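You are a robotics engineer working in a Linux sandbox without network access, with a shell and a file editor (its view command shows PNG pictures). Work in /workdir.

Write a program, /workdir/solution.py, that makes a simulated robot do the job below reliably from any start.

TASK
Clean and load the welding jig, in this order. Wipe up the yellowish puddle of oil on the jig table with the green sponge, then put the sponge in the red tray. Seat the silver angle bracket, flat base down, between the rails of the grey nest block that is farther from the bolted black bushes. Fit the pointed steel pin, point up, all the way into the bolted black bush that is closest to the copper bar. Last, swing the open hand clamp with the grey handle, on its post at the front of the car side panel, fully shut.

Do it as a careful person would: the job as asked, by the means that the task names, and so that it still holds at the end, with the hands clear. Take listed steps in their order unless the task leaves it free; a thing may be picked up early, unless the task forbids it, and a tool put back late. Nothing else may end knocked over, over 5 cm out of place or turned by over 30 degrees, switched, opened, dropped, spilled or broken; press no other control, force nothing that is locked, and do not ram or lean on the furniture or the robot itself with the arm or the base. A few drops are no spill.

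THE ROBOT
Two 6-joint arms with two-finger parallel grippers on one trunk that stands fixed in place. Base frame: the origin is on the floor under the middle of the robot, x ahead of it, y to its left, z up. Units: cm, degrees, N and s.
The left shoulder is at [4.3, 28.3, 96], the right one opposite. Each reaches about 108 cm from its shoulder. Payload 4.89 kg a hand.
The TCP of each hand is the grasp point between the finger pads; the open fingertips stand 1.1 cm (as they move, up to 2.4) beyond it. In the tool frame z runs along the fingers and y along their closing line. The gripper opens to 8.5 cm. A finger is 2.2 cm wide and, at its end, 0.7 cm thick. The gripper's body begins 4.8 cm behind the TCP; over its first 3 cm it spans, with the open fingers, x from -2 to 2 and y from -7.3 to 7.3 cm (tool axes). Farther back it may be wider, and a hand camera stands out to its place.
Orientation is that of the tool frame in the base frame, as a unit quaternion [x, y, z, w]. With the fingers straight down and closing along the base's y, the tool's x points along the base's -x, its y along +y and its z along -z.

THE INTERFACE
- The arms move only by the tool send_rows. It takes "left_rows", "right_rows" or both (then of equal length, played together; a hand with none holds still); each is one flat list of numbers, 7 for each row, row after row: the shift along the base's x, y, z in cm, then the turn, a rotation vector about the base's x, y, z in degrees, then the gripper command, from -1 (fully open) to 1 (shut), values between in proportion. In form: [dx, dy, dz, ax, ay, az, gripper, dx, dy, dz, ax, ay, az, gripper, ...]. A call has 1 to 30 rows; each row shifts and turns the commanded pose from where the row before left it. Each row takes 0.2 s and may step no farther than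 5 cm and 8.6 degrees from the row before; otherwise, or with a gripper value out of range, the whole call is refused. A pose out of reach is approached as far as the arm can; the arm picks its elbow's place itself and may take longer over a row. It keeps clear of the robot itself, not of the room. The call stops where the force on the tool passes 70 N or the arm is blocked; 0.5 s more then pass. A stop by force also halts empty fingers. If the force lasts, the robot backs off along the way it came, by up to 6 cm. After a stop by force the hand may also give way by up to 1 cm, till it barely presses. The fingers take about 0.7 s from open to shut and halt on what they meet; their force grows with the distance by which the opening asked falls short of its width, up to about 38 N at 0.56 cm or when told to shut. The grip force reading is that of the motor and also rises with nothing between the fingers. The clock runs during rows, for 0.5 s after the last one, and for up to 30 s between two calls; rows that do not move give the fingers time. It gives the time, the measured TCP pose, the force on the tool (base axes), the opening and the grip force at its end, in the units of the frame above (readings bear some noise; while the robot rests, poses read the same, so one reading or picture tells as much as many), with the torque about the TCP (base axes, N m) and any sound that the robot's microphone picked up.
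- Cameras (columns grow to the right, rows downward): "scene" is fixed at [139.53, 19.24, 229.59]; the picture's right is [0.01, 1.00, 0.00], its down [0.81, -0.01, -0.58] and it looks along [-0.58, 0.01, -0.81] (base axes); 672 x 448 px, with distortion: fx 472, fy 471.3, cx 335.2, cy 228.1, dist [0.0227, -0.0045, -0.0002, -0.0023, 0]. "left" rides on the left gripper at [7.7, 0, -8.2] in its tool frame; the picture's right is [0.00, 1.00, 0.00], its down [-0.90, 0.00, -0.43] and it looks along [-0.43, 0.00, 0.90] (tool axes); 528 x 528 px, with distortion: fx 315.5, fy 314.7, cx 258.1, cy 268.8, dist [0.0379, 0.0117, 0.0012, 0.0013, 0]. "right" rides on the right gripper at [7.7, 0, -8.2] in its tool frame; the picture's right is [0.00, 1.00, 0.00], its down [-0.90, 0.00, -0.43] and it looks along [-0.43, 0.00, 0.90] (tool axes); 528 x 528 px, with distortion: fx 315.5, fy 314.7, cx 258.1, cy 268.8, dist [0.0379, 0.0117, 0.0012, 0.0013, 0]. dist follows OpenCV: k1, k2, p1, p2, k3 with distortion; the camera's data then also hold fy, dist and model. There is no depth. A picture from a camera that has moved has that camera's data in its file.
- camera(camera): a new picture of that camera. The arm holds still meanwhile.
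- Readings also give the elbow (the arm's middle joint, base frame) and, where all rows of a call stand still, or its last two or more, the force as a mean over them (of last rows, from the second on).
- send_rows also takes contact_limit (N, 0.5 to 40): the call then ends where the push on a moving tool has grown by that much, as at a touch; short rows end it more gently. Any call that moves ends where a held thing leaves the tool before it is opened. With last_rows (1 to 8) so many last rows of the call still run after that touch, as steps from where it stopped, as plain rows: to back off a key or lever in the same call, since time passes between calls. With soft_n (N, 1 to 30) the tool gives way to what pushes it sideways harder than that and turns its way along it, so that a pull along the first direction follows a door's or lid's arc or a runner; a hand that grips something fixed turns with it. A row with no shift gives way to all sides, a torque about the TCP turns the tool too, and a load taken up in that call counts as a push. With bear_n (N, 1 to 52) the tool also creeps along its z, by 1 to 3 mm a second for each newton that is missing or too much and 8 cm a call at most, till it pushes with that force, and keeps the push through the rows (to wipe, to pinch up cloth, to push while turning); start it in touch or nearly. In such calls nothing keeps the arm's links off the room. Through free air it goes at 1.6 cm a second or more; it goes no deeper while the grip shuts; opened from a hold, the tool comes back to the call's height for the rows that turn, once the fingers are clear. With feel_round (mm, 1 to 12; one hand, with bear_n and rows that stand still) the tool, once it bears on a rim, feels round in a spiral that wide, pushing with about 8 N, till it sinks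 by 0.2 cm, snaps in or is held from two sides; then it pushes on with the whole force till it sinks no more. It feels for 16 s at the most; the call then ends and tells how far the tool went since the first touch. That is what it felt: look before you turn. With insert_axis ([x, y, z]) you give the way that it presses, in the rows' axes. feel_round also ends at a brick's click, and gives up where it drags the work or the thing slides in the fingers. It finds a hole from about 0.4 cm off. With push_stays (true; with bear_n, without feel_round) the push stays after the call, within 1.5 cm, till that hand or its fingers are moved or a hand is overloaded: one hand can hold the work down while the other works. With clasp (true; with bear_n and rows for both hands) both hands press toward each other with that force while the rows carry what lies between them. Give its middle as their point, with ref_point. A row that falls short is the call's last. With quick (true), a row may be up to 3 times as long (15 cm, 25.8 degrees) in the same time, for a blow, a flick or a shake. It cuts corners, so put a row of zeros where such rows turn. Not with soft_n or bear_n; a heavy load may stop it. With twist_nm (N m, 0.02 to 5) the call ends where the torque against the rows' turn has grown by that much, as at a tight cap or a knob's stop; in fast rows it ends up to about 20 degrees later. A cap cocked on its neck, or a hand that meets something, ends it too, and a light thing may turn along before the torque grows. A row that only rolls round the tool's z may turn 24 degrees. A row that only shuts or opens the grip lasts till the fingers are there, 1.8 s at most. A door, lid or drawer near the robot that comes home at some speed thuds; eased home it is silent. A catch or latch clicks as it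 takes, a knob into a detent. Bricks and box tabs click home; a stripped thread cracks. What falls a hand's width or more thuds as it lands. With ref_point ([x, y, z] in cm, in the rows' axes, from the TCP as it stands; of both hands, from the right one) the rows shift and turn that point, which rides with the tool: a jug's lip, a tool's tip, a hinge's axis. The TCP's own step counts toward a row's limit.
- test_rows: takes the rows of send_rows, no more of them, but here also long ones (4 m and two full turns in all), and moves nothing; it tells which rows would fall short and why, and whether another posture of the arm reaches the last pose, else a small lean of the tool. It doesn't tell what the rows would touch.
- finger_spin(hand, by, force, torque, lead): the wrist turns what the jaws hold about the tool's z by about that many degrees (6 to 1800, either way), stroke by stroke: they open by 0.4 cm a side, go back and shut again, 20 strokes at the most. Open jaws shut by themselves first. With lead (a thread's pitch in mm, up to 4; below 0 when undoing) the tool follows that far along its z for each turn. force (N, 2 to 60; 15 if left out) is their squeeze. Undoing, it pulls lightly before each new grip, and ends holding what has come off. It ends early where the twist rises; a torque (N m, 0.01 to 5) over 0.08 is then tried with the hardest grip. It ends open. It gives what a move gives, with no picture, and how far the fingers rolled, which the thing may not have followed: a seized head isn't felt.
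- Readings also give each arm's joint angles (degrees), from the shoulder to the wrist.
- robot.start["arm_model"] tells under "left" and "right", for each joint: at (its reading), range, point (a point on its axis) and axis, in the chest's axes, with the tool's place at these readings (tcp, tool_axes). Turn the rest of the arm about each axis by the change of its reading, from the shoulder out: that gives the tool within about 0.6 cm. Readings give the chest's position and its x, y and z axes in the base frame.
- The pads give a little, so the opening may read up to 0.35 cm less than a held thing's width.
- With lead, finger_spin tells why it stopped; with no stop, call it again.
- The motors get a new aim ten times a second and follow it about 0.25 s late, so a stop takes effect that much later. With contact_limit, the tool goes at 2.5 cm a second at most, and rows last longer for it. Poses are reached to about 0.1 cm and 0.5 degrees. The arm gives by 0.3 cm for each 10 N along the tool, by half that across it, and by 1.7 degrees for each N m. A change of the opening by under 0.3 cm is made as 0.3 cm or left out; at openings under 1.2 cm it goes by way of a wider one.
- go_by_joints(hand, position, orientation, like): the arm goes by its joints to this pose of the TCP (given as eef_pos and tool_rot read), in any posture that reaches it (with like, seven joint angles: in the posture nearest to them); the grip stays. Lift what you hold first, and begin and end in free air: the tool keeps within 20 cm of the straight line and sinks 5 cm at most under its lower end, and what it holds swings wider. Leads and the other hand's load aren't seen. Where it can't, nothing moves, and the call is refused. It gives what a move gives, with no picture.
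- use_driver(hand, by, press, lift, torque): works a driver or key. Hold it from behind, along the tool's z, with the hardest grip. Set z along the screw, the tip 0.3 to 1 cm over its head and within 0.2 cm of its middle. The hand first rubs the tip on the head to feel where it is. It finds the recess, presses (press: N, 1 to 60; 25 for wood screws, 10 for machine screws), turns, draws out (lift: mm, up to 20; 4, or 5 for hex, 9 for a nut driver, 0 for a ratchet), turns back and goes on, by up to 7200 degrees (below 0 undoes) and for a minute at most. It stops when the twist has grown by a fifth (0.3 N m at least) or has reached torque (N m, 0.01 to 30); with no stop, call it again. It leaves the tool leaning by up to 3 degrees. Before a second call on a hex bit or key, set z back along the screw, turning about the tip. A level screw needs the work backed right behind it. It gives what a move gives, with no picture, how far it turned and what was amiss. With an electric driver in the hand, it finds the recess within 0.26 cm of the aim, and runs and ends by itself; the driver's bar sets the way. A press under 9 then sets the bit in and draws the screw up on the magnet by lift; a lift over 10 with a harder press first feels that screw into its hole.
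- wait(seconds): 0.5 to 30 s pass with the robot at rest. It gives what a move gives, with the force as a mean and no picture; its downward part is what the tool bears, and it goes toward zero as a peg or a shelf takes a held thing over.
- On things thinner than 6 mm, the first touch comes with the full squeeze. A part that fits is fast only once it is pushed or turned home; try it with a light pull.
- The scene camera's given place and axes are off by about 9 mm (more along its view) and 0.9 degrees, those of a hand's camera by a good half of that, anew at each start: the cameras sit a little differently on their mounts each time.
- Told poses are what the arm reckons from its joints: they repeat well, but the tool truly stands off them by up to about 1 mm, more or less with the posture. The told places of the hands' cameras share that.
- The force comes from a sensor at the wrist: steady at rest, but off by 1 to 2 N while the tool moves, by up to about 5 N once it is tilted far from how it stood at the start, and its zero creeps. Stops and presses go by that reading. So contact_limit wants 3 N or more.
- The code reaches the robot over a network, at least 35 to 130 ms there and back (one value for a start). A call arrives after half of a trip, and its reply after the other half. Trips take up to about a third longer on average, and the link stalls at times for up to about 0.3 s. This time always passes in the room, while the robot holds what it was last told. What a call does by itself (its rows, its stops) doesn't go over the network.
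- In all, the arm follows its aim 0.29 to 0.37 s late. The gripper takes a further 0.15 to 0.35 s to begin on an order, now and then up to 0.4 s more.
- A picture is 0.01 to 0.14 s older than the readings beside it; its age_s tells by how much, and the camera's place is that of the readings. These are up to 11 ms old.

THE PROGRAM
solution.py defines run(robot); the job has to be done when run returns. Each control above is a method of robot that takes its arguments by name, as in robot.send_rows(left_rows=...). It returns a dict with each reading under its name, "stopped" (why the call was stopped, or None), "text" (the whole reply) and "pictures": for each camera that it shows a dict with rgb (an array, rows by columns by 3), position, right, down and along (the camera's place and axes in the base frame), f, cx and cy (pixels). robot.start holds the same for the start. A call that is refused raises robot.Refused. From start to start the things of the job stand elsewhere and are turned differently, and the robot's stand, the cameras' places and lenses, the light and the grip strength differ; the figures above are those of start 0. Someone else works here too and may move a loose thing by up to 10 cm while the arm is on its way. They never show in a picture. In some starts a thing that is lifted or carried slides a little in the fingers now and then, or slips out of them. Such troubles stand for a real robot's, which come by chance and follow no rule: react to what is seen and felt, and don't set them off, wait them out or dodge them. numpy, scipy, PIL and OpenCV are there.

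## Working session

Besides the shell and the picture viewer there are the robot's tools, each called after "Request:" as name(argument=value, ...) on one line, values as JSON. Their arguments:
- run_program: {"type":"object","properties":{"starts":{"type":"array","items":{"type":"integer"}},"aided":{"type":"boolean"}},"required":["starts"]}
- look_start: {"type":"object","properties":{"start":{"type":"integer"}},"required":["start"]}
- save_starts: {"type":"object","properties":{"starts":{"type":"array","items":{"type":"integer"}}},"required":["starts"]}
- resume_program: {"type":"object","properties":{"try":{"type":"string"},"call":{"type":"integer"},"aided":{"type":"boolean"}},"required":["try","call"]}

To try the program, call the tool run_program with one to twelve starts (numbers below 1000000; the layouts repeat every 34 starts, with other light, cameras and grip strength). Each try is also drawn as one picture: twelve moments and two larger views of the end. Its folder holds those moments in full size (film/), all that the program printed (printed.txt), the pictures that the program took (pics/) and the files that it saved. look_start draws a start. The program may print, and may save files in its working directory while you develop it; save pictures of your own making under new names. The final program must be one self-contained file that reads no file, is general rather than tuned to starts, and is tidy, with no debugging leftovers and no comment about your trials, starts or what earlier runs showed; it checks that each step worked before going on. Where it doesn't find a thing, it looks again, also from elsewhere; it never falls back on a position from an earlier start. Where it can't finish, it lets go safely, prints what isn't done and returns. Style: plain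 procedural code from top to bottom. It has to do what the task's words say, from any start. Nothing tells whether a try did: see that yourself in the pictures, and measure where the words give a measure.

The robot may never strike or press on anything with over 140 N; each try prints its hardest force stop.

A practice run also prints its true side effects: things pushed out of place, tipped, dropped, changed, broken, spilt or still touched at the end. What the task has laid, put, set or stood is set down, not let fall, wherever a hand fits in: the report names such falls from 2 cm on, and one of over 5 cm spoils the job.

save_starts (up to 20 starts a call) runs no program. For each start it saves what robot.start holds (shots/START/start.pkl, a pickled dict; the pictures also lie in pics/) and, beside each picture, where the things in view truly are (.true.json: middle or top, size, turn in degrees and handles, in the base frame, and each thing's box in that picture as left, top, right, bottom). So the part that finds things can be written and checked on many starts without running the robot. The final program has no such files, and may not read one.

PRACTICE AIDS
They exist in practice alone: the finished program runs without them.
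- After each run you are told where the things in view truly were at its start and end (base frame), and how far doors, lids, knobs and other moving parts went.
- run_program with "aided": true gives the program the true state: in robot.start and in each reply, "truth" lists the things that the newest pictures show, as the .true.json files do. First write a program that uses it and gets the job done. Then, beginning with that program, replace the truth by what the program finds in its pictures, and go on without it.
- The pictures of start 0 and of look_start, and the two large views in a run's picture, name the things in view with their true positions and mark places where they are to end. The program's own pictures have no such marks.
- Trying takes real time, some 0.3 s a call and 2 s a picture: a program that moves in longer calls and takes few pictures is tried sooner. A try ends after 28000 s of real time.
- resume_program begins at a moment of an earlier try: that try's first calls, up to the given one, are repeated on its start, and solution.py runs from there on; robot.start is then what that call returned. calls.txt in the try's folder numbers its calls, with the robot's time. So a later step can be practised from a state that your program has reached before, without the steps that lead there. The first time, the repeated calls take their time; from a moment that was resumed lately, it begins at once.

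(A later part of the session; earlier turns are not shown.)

```bash
cd /workdir && cat ed.py mk.sh dev/fault.py dev/droploop.py t21.py t22.py t62.py; cat lg.sh sm.sh; diff src_v4/75_parts.py src/75_parts.py; diff src_v4/60_handle.py src/60_handle.py
```

```text
def sub(p,a,b):
    p='src/'+p if '/' not in p else p
    import glob; p=glob.glob(p+'*')[0]; s=open(p).read(); assert s.count(a)==1,(p,a,s.count(a)); open(p,'w').write(s.replace(a,b))
def part(p,a,b=None):
    import glob; s=open(glob.glob('src/'+p+'*')[0]).read(); i=s.index(a); return s[i:s.index(b,i) if b else None]
#!/bin/bash
cd /workdir; if [ "$1" = final ]; then cat src/*.py > solution.py; else cat src/*.py dev/rec.py $1 > solution.py; fi; python3 -m py_compile solution.py

# dev only: the harness itself displaces or drops things, or falsifies the grasp, to exercise the recovery code
_F={}; _send=send; _locate=locate; _inner=_run
KINDS=dict(sponge=('drop','move','slide'),bracket=('drop','move','slide'),pin=('drop','drop','move','slide'))
def send(hand,path,**options):
    f=_F.get(state.get('held'))
    if f and not _F['busy'] and f[0] in('drop','slide') and not options and len(path)>1:
        far=sum(np.linalg.norm(b[0]-a[0]) for a,b in zip([state['aims'][hand]]+path,path))
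        if far>f[1]:
            k=max(1,int(len(path)*f[1]/far)); name=state['held']; _F.pop(name); _again(name); _send(hand,path[:k]); rng=_F['rng']
            if f[0]=='drop':
                trace('FAULT drop',name,held_pose(hand)[0]); g=state['grips'][hand]
                set_opening(hand,min(opening(hand)+1.5,8.5) if name!='sponge' else 8.5); _send(hand,[state['aims'][hand]]*3)
                raise Mishap('the held thing slipped out')
            d=np.array([rng.uniform(-.6,.6),0,rng.uniform(-.8,.1)]); a=rng.uniform(-10,10); trace('FAULT slide',name,d,a)
            state['grasp']=compose((d+Z,turn(a*Y)),shifted(state['grasp'],-Z))
            return _send(hand,path[k:])
        _F[state['held']]=(f[0],f[1]-far)
    return _send(hand,path,**options)
def locate(hand,name):
    f=_F.get(name)
    if f and f[0]=='move' and not _F['busy']:
        _F.pop(name); _again(name); _F['busy']=True; rng=_F['rng']; pose=_locate(hand,name); M=MODELS[name]
        for _ in range(200):
            g=(pose[0]+rng.uniform(4,10)*direction(rng.uniform(0,360)),turn(rng.uniform(-20,20)*Z)@pose[1])
            if gap_to(neighbours(name),placed(M['points'],g)).min()<.8 or (g[0]-state['strip'][1])@direction(state['back'])<-8: continue
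            stops=choose_way(hand,name,pose,[g])
            if stops: break
        pick_up(hand,name,stops); carry(hand,g); set_down(hand); trace('FAULT move',name,pose[0],g[0])
        state['things'][name]=pose; _F['busy']=False
        look_at(hand,middle_of(M,pose),27,state['back'])
        return pose
    return _locate(hand,name)
FAR={'sponge':60,'bracket':30,'pin':30}
def _again(name):
    rng=_F['rng']; _F['n'+name]=_F.get('n'+name,0)+1
    if _F['n'+name]<2: _F[name]=('drop',rng.uniform(1,FAR[name]*.7))
def _run(robot):
    rng=np.random.default_rng(int(robot.start['pictures']['scene']['rgb'].astype(np.int64).sum())); _F.clear(); _F.update(rng=rng,busy=False)
    for name,kinds in KINDS.items():
        _F[name]=(kinds[rng.integers(len(kinds))],rng.uniform(1,FAR[name]))
    _out.append('FAULTS '+str({k:(v[0],round(v[1])) for k,v in _F.items() if k in KINDS}))
    _inner(robot)

# dev only: the harness lets parts fall all along their way, to exercise the recovery code
def _drop_along(hand,goal,share):
    start=compose(state['aims'][hand],state['grasp'])
    paths=[carrying_path(state['held'],state['grasp'],start,goal,o) for o in(False,True)]
    path=max(paths,key=lambda p:min(plan(hand,p)[1],5)); travel(hand,path[0],step=2.0)
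    k=max(2,int(len(path)*share+.5)); full=plan(hand,path[1:k+2])[0]; rows=rows_along(hand,full[:-4] ) if len(full)>4 else None
    if rows: send(hand,full[:-4])
    state['grips'][hand]=float(np.clip(1-2*(opening(hand)+1.2)/8.5,-1,1))
    trace('FAULT drop',state['held'],middle_of(MODELS[state['held']],held_pose(hand)))
    send(hand,full[-4:]+[full[-1]]*2); raise Mishap('dropped')
def _run(robot):
    rng=np.random.default_rng(int(robot.start['pictures']['scene']['rgb'].astype(np.int64).sum())); begin(robot)
    first_views={name:view_of(name,picture) for name,picture in robot.start['pictures'].items()}
    hand,nest,bush,views=survey(list(first_views.values())); puddle=find_puddle(hand,views)
    state['free places']=[at_height(state['things']['sponge'][0],state['table']),puddle.mean(axis=0)]
    stow_sponge(hand); res=[]
    for name,goals,finish,where,N in(('bracket',seats_in(nest),seat_bracket,nest,NB),('pin',[(bush[0],turn(yaw*Z)) for yaw in range(0,360,30)],fit_pin,bush,NP)):
        home=state['things'][name]; n=bad=0
        try:
            while n<N and bad<6:
                try:
                    goal=take_part(hand,name,goals); n+=1; bad=0
                    if np.linalg.norm(flat(held_pose(hand)[0]-goal[0]))<7:
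                        carry(hand,(home[0],goal[1]))
                    _drop_along(hand,goal,rng.uniform(.35,1))
                except Mishap as e:
                    trace('MISHAP',e); bad+=1; start_anew(hand)
                    t=[t for t in robot.log[-1][2].get('truth',[]) if ('gusset' if name=='bracket' else 'locating') in t['name']]
            finish(hand,where); res.append(f'{name} ok {n}')
        except Trouble as e:
            res.append(f'{name} FAILED after {n}: {e}'); make_safe()
    print(res)
NB,NP=4,5
from dv import *
use('00','10','11','2','30','40','50','60','65','70','75','80','90'); exec(open('dvv.py').read())
class Fake:
    Refused=Exception
    def test_rows(s,**k): return {'text':''}
def load(s,run='008'):
    d=f'runs/{run}_start{s}'; st=pickle.load(open(d+'/state.pkl','rb')); log=pickle.load(open(d+'/log.pkl','rb'))
    state.clear(); state.update(st); state['robot']=Fake(); state['held']=None; state['blocked']=[]
    fp=st['fixedposes']; state['fixed']=list(zip([COPPER,NEST,NEST,BUSH,BUSH],fp))
    nest,bush=fp[1],fp[3]; V=direction(st['back']); U=np.cross(V,Z); O=at_height(nest[0],st['table'])
    state['room']=[(BACK_OF_JIG,(O,turn((st['back']-90)*Z))),(CLAMP_POST,(at_height(O-28*U+11*V,117.5),turn((st['back']-90)*Z)))]
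    rd={}
    for n,k,r in log[:60]:
        if n!='test_rows': rd.update(r)
    state['readings']=rd; state['aims']={h:tool_pose(h) for h in('left','right')}
    J=turn((st['back']-90)*Z)
    state['things']=dict(tray=(O-24*U-16*V,J),sponge=(O-24*U-16*V+.3*Z,J),bracket=(O+21*U-11*V,J),pin=(O+35*U-13*V,J))
    state['free places']=[O+21*U-26*V,O+U-18*V]
    return nest,bush,O,U,V,J
def goto(pose):
    path,e=plan('right',[pose]); j=follow('right',path,joint_angles('right'))[1]
    a=np.array(state['readings']['right_joint angles']); a[state['arms']['right']['moving']]=j; state['readings']['right_joint angles']=a; state['aims']['right']=pose
def desc(name,pose,stops):
    if stops is None: return 'NONE'
    g=compose(invert(pose),stops[1])
    return 'th%.1f lean %d->%d yaw %d->%d ease %d n%d hmax %.1f'%(thickness(name,g),angle_between(stops[1][1][:,2],-Z),angle_between(stops[-1][1][:,2],-Z),heading(-stops[1][1][:,0]),heading(-stops[-1][1][:,0]),plan('right',stops)[1],len(stops),max(s[0][2] for s in stops[2:])-stops[1][0][2])
if __name__=='__main__':
  for s in (0,1,15,24,28,29,32):
    nest,bush,O,U,V,J=load(s)
    goto(looking_pose(state['things']['bracket'][0],tool_turn(state['back']),27,-14))
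    t=time.time(); p=state['things']['bracket']; print(s,'bracket',desc('bracket',p,choose_way('right','bracket',p,seats_in(nest))),round(time.time()-t,1))
    state['things']['bracket']=nest
    t=time.time(); p=state['things']['pin']; print(s,'pin    ',desc('pin',p,choose_way('right','pin',p,[(bush[0], turn(yaw * Z)) for yaw in range(0, 360, 30)])),round(time.time()-t,1))
exec(open('t21.py').read().split("if __name__")[0])
from multiprocessing import Pool
def way(name,pose,goals):
    state['things'][name]=pose
    stops=choose_way('right',name,pose,goals)
    if stops is not None: return 'direct '+desc(name,pose,stops)
    lying = max([axes for fallen in (False, True) for axes in ways_to_lie(name, fallen)], key=lambda axes: axes[2] @ pose[1][2])
    spares = [resting(MODELS[name], turn(yaw * Z) @ lying, place, state["table"]) for yaw in range(0, 360, 45) for place in state["free places"]]
    spares = (spare for spare in spares if choose_way('right', name, spare, goals))
    stops = choose_way('right', name, pose, list(itertools.islice(spares, 6)))
    return ('spare  ' if stops is not None else 'fail   ')+desc(name,pose,stops)
def job(a):
    s,kind,seed=a; rng=np.random.default_rng(seed); nest,bush,O,U,V,J=load(s); name=kind.split('_')[0]; M=MODELS[name]
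    if name=='pin': state['things']['bracket']=nest
    home=state['things'][name][0]
    while True:
        off=rng.uniform(0,10)*direction(rng.uniform(0,360))
        if kind=='pin_fallen': off=rng.uniform(0,1)*(bush[0]-home)*rng.integers(2)+rng.uniform(2,6)*direction(rng.uniform(0,360))
        R={'pin':np.eye(3),'pin_fallen':turn(rng.uniform(0,360)*Z)@turn(97*Y),'bracket':turn(rng.uniform(-25,25)*Z)@J,'bracket_back':turn(rng.uniform(0,360)*Z)@turn(-90*X)}[kind]
        p=resting(M,R,home+off,state['table'])
        if gap_to(neighbours(name),placed(M['points'],p)).min()>0.05: break
    global travel,look,rise
    travel=lambda hand,*stops: goto(stops[-1]); look=lambda hand:None; rise=lambda *a:None
    look_at('right',middle_of(M,p),30,state['back']-60,20)
    t=time.time(); r=way(name,p,seats_in(nest) if name=='bracket' else [(bush[0], turn(yaw * Z)) for yaw in range(0, 360, 30)])
    m=middle_of(M,p)-O
    return f"{s} {kind} U{m@U:.0f} V{m@V:.0f} head {heading(p[1][:,2 if name=='pin' else 0])-state['back']:.0f} gap {gap_to(neighbours(name),placed(M['points'],p)).min():.1f} {r} t{time.time()-t:.1f}"
if __name__=='__main__':
    kinds=sys.argv[1].split(','); N=int(sys.argv[2])
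    with Pool() as P:
        for kind in kinds:
            R=P.map(job,[(s,kind,1000*s+i) for s in (0,1,15,24,28,29,32) for i in range(N)],1)
            print(kind,{k:sum(k in r for r in R) for k in('direct','spare','fail')}, 'max t',max(float(r.split(' t')[-1]) for r in R))
            for r in [r for r in R if 'fail' in r][:25]: print('  ',r)
            open(f'v/{kind}.txt','w').write('\n'.join(R))
exec(open('t21.py').read().split("if __name__")[0])
def loadend(d):
    st=pickle.load(open(d+'/state.pkl','rb')); log=pickle.load(open(d+'/log.pkl','rb'))
    state.clear(); state.update(st); state['robot']=Fake(); state['held']=None
    fp=st['fixedposes']; state['fixed']=list(zip([COPPER,NEST,NEST,BUSH,BUSH],fp)); nest,bush=fp[1],fp[3]; V=direction(st['back']); U=np.cross(V,Z); O=at_height(nest[0],st['table'])
    state['room']=[(BACK_OF_JIG,(O,turn((st['back']-90)*Z))),(CLAMP_POST,(at_height(O-28*U+11*V,117.5),turn((st['back']-90)*Z)))]
    rd={}; last=max(i for i,x in enumerate(log) if x[0]=='camera')
    for n,k,r in log[:last]:
        if n!='test_rows': rd.update(r)
    state['readings']=rd; state['aims']={h:tool_pose(h) for h in('left','right')}; return nest,bush
if __name__=='__main__':
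  for s in (126,134,103):
    nest,bush=loadend(f'runs/025_start{s}'); pose=state['things']['pin']; G=pin_grips('right',pose)
    def gap(g):
        t=compose(pose,g); w=roomy_opening('pin',g); P=np.vstack([placed(hand_points(w),t)+l*way_out(t) for l in(0,1.5,3)]); return round(min(gap_to(neighbours('pin'),P).min(),P[:,2].min()-state['table']),1)
    print(s,[gap(g) for g in G]); T=ways_to_take('pin',pose,G); print('  ',[(round(angle_between(t[1][1][:,2],-Z)),round(plan('right',t,8.0)[1])) for t in T], np.linalg.norm(pose[0][:2]-state['arms']['right']['points'][0][:2]))
#!/bin/bash
# lg.sh run start : compact log
grep -v -E "calibration|bush \[|spot clamp|patches|lined up|^\[2[0-9]\] recognise|clamp|swing|swung|heard: click|stops so far" runs/$1_start$2/out.txt | sed 's/  */ /g; s/; the commanded pose.*//; s/stopped in row/row/; s/array//g' | cut -c1-140
#!/bin/bash
# sm.sh run : one-line summaries
for d in runs/$1_start*; do f=$d/out.txt; [ -f $f ] || continue; echo "${d#runs/} calls $(tail -1 $f | cut -d']' -f1 | tr -d '[') brk $(grep -c 'down bracket' $f) pin $(grep -c 'down pin' $f) felt $(grep -c '] felt' $f) strokes $(grep -c '] oil' $f) takes $(grep -c '] way' $f) moved $(grep -c 'TRUTH moved' $f) left $(grep -c 'STOP.*left the tool' $f) stops $(grep -c 'STOP' $f) | $(head -c 200 $d/printed.txt | tr '\n' ' ')"; done
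14,15c14,15
<     """Line the held bracket up with the pocket and lower it, with small nudges while it lands on a rail."""
<     for nudge, twist in zip(spiral(0.08), itertools.cycle((0, 0, 0.7, -0.7))):
---
>     """Line the held bracket up with the pocket, as both are seen now, and lower it between the rails."""
>     for nudge, twist in zip(nudges(hand, 0.25), (0, 0, 1, -1, 1, -1)):
21,25c21
<         line_up(hand, compose(seat, (nudge + (RAIL_HEIGHT + 0.4) * Z, turn(twist * Z))))
<         above = state["aims"][hand]
<         lower_to_touch(hand, shifted(above, -(RAIL_HEIGHT + 0.8) * Z), 3.5, 0.15)
<         trace("bracket down", nudge, held_pose(hand)[0][2] - nest[0][2])
<         if held_pose(hand)[0][2] - nest[0][2] < 0.4:
---
>         if set_into(hand, (seat[0] + nudge, turn(twist * Z) @ seat[1]), RAIL_HEIGHT, 0.4):
27d22
<         move(hand, shifted(above, 0.5 * Z), 1.0)
64,65c59,60
<     """Line the held pin up with the bore and push it home, with small nudges while it lands on the rim."""
<     for nudge in spiral(0.08):
---
>     """Line the held pin up with the bore and push it home; failing that, stand it on the table."""
>     for nudge in nudges(hand, 0.5):
67,73c62
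<         line_up(hand, upright_over(bush[0] + nudge + (BUSH_HEIGHT + 0.5) * Z, held_pose(hand)))
<         above = state["aims"][hand]
<         lower_to_touch(hand, shifted(above, -1.3 * Z), 3.5, 0.15)
<         trace("pin down", nudge, held_pose(hand)[0][2] - bush[0][2])
<         if held_pose(hand)[0][2] - bush[0][2] < BUSH_HEIGHT - 0.5:
<             lower_to_touch(hand, shifted(above, -(BUSH_HEIGHT + 0.9) * Z), 10, 0.25)
<             trace("pin home", held_pose(hand)[0][2] - bush[0][2])
---
>         if set_into(hand, upright_over(bush[0] + nudge, held_pose(hand)), BUSH_HEIGHT, 1.8):
75d63
<         move(hand, shifted(above, 0.5 * Z), 1.0)
8,12c8,13
<     return np.vstack([box((-1.1, 0, 1.1), (-outer, -width / 2, width / 2, outer), (tip, tip - 1.2, tip - 2.4)),
<                       box((-1.5, 1.5), (-outer - 0.8, outer + 0.8), (tip - 2.4, tip - 3.6)),
<                       box((-2, 2), (-outer - 2.2, outer + 2.2), (tip - 4.8,)),
<                       box((-3, 0, 3), (-7.3, -3.5, 0, 3.5, 7.3), (-6.5,)),
<                       box((-2, 2), (-2.5, 2.5), (-2, 1.5)) + CAMERA_ON_TOOL])
---
>     half = np.vstack([box((-1.1, 0, 1.1), (width / 2, outer), tip - np.arange(0, 4, 0.8)),
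>                       box((-1.5, 1.5), (width / 2 + 0.3, outer + 0.8), tip - np.arange(2.4, 4.5, 0.8)),
>                       box((-2, 2), (width / 2, outer + 0.7, outer + 2.2), (tip - 4.8,)),
>                       box((-3, 0, 3), (0, 3.5, 7.3), (-6.5,)),
>                       box((-2, 2), (2.5,), (-2, 1.5)) + CAMERA_ON_TOOL])
>     return np.vstack([half, half * (1, -1, 1)])
57,58c58,65
<     tools = [compose(pose, grip) for grip in grips if room_for_hand(name, compose(pose, grip), roomy_opening(name, grip))]
<     return [[shifted(tool, 5 * way_out(tool)), tool] for tool in tools]
---
>     takes = []
>     for grip in grips:
>         tool = compose(pose, grip)
>         blocked = any(np.linalg.norm(tool[0] - place) < 1 and np.linalg.norm(turn_vector(tool[1] @ axes.T)) < 8
>                       for place, axes in state["blocked"])
>         if not blocked and room_for_hand(name, tool, roomy_opening(name, grip)):
>             takes.append([shifted(tool, 5 * way_out(tool)), tool])
>     return takes
104c111,113
<     if lower_to_touch(hand, shifted(state["aims"][hand], -approach), 5, 0.5) and held_pose(hand)[0][2] > pose[0][2] + 0.3:
---
>     touched = lower_to_touch(hand, shifted(state["aims"][hand], -approach), 5, 0.5)
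>     if touched and held_pose(hand)[0][2] > pose[0][2] + 0.3:
>         state["blocked"].append(stops[1])
111,112c120,121
<         pose, score = search(CLOSE_MODELS[name], [pose], [look(hand)], grid(0.1, 0.5, 0.5, 0), 0.1, freedom)[0]
<         trace("gripped", pose[0] - state["things"][name][0], score)
---
>         pose = search(CLOSE_MODELS[name], [pose], [look(hand)], grid(0.1, 0.5, 0.5, 0), 0.1, freedom)[0][0]
>         trace("gripped", pose[0] - state["things"][name][0])
115a125
>     state["blocked"] = []
151c161
<     """After a mishap: take the hand clear, and expect a lost thing on the table below it."""
---
>     """After a mishap: take the hand clear, and expect a lost thing on the table, a little way back."""
152a163
>     came_from = state["things"].get(lost)
155,157c166,169
<         model, before = MODELS[lost], state["things"][lost]
<         level = swing(before[1][:, 2], Z) @ before[1]
<         state["things"][lost] = resting(model, level, middle_of(model, before), state["table"])
---
>         model, last = MODELS[lost], state["things"][lost]
>         way_back = flat(came_from[0] - last[0])
>         place = middle_of(model, last) + way_back * 3 / max(np.linalg.norm(way_back), 3)
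>         state["things"][lost] = resting(model, swing(last[1][:, 2], Z) @ last[1], place, state["table"])
175,178c187,208
< def spiral(step):
<     """Sideways nudges that try the middle twice and then ever wider rings round it."""
<     rings = [ring * step * direction(angle + 45 * ring) for ring in (1, 2) for angle in range(0, 360, 90 // ring)]
<     return [np.zeros(3)] * 2 + rings
---
> def nudges(hand, size):
>     """Sideways offsets to try in turn; a picture tells least about the distance along its line of sight."""
>     across = heading(tool_pose(hand)[1][:, 1])
>     return [np.zeros(3)] * 2 + [size * direction(across + angle) for angle in (90, -90, 0, 180)]
> 
> 
> def set_into(hand, seat, depth, slack):
>     """Lower the held part into an opening of this depth; returns whether it came within slack of its seat.
> 
>     Where the part lands on the edge, the hand presses lightly and feels round for the way in.
>     """
>     line_up(hand, shifted(seat, (depth + 0.5) * Z))
>     above = state["aims"][hand]
>     lower_to_touch(hand, shifted(above, -(depth + 0.9) * Z), 3.5, 0.15)
>     trace("down", state["held"], held_pose(hand)[0][2] - seat[0][2])
>     if held_pose(hand)[0][2] - seat[0][2] > 0.3:
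>         send(hand, [state["aims"][hand]] * 2, bear_n=10, feel_round=6, insert_axis=[0, 0, -1])
>         trace("felt", held_pose(hand)[0] - seat[0])
>     if held_pose(hand)[0][2] - seat[0][2] < slack:
>         return True
>     move(hand, shifted(state["aims"][hand], (above[0][2] + 0.5 - state["aims"][hand][0][2]) * Z), 1.0)
>     return False
```

```bash
cd /workdir && cp -r src src_v5 && cat src/70_wipe.py | sed -n 60,155p && python3 t62.py
```

```text
    """The straight stroke that passes over the most oil and keeps clear of everything else."""
    others, grasp, options = neighbours("sponge"), state["grasp"], []
    rim = np.vstack([grid(1.6, 4.9, 3.3, 0) + 0.5 * Z, box((-1.1, 1.1), (-4.3, 4.3), (1.5,))])
    now = heading(compose(state["aims"][hand], grasp)[1][:, 0])
    for twist, sideways, run_up in itertools.product(range(-90, 90, 15), (True, False), (4.5, 2.5, 1.0)):
        axes = turn((now + twist) * Z)
        way, across = (axes[:, 1], axes[:, 0]) if sideways else (axes[:, 0], axes[:, 1])
        half = 3.6 if sideways else 2.2
        low, high = (oil @ across).min(), (oil @ across).max()
        lanes = np.array([(low + high) / 2]) + (np.array([0, -1.5, 1.5]) if high - low < 2 * half else
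                                                np.array([-1, 1]) * ((high - low) / 2 - half + 0.5))
        for lane in lanes:
            covered = np.abs(oil @ across - lane) <= half
            if not covered.any():
                continue
            ends = [at_height(lane * across + end * way, state["table"])
                    for end in ((oil[covered] @ way).min() - run_up, (oil[covered] @ way).max() + run_up)]
            swept = (np.linspace(*ends, 8)[:, None] + rim @ axes.T).reshape(-1, 3)
            if gap_to(others, swept).min() > 1.2:
                cost = -covered.mean() - 0.03 * run_up + abs(twist) / 900 + 0.02 * abs(lane - (low + high) / 2)
                options.append((cost, [compose((end, axes), invert(grasp)) for end in ends]))
    stroke = easiest(hand, [ends for _, ends in sorted(options, key=lambda option: option[0])[:25]])
    if stroke is None:
        raise Trouble("there is no room to wipe")
    return stroke


def wipe_once(hand, start, end):
    """Press the sponge down at one end of the stroke, rub it to the other end and back, and leave it there."""
    carry(hand, compose(start, state["grasp"]))
    travel(hand, shifted(start, 1.5 * Z))
    lower_to_touch(hand, shifted(start, -1.0 * Z), 4, 0.4)
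    for goal in (end, start):
        here = state["aims"][hand]
        send(hand, between(here, (at_height(goal[0], here[0][2]), goal[1]), 1.0), bear_n=7)
    let_go(hand)


def wipe_oil(hand, puddle):
    """Wipe until no oil is seen."""
    centre, oil = puddle.mean(axis=0), puddle
    for _ in range(ATTEMPTS):
        try:
            take_sponge(hand)
            wipe_once(hand, *plan_stroke(hand, oil))
        except Mishap:
            start_anew(hand)
            continue
        view = look_at(hand, centre, 30, state["back"], 0, -22)
        patches = [patch for patch in oil_in(view, centre, 14)
                   if np.linalg.norm(patch[:, None] - puddle[::5], axis=2).min() < 6]
        trace("oil", [round(len(patch) * 0.04, 1) for patch in patches], on_bare_table(view, project(view, puddle)[None]).mean())
        if patches:
            oil = np.vstack(patches)
        elif on_bare_table(view, project(view, puddle)[None]).mean() > 0.5:
            return
    raise Trouble("some oil is left")


def sponge_in_tray(hand):
    """Whether all of the green lies within the tray's rim."""
    view = look_at(hand, state["things"]["tray"][0], 32, state["back"], 0, -14)
    tray, green = recognise("tray", [view]), blobs(view, "green", 300)
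    if not tray or not green:
        return False
    state["things"]["tray"] = tray
    border = placed(on_level(view, green[0]["border"], state["table"] + TRAY_HEIGHT), invert(tray))
    trace("sponge in tray", np.abs(border).max(axis=0))
    return np.all(np.abs(border[:, :2]) < (9.9, 4.9))


def lay_in_tray(hand):
    """Bring the sponge over the tray and set it down there; if the tray has been moved, on the table."""
    tray = locate(hand, "tray")
    goal = take_part(hand, "sponge", [compose(tray, (TRAY_FLOOR * Z, turn(yaw * Z))) for yaw in (0, 180)])
    carry(hand, goal)
    pose, score = fit(TRAY, tray, [look(hand)], ON_TABLE, (9, 6, 4, 3))
    trace("tray before", pose[0] - tray[0], score)
    if score > GOOD_FIT["tray"] and np.linalg.norm(pose[0] - tray[0]) < 0.8:
        # The fingers stay high: deep in the tray they would wedge between its walls as they open.
        lower_to_touch(hand, compose(shifted(goal, 0.5 * Z), invert(state["grasp"])), 3.5)
        let_go(hand)
    else:
        carry(hand, (state["free places"][0], goal[1]))
        set_down(hand)


def stow_sponge(hand):
    for _ in range(ATTEMPTS):
        try:
            lay_in_tray(hand)
        except Mishap:
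            start_anew(hand)
        if sponge_in_tray(hand):
            return
    raise Trouble("the sponge is not in the tray")
126 [np.float64(-1.3), np.float64(-1.2), np.float64(-1.4), np.float64(-1.3), np.float64(-1.1), np.float64(-1.1), np.float64(-1.1), np.float64(-1.1), np.float64(-1.1), np.float64(-1.0), np.float64(-0.4), np.float64(-0.3), np.float64(-0.8), np.float64(-0.4), np.float64(0.0), np.float64(0.0), np.float64(0.0), np.float64(0.2), np.float64(0.2), np.float64(0.3), np.float64(-1.0), np.float64(-1.0), np.float64(-0.9), np.float64(-1.1), np.float64(-1.1), np.float64(-0.9), np.float64(-0.7), np.float64(-1.4), np.float64(-1.4), np.float64(-0.7)]
   [] 92.6617422999329
134 [np.float64(-0.2), np.float64(0.2), np.float64(-0.5), np.float64(-0.2), np.float64(0.3), np.float64(0.3), np.float64(0.3), np.float64(0.3), np.float64(0.3), np.float64(0.3), np.float64(0.1), np.float64(0.8), np.float64(0.4), np.float64(0.7), np.float64(0.8), np.float64(0.8), np.float64(0.8), np.float64(0.8), np.float64(0.8), np.float64(0.7), np.float64(-0.1), np.float64(-0.1), np.float64(-0.5), np.float64(0.4), np.float64(0.4), np.float64(-0.5), np.float64(-1.1), np.float64(0.2), np.float64(0.3), np.float64(-1.1)]
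   [(20, -6), (10, -9), (0, -6), (0, -99), (25, -10), (25, -99), (45, -6), (30, -9), (20, -6), (45, -99), (30, -99), (10, -9), (0, -10), (0, -99), (25, -6), (25, -99), (45, -99), (20, -9), (20, -10), (40, -10), (40, -8)] 109.47687739649012
103 [np.float64(-1.3), np.float64(-1.2), np.float64(-1.3), np.float64(-1.3), np.float64(-1.1), np.float64(-1.1), np.float64(-1.1), np.float64(-1.1), np.float64(-1.1), np.float64(-1.2), np.float64(-0.6), np.float64(-0.5), np.float64(-0.8), np.float64(-0.6), np.float64(-0.5), np.float64(-0.5), np.float64(-0.5), np.float64(-0.4), np.float64(-0.4), np.float64(-0.4), np.float64(-0.4), np.float64(-0.4), np.float64(-0.3), np.float64(-0.7), np.float64(-0.7), np.float64(-0.3), np.float64(-0.0), np.float64(-0.8), np.float64(-0.8), np.float64(-0.0)]
   [] 86.87951679897382
```

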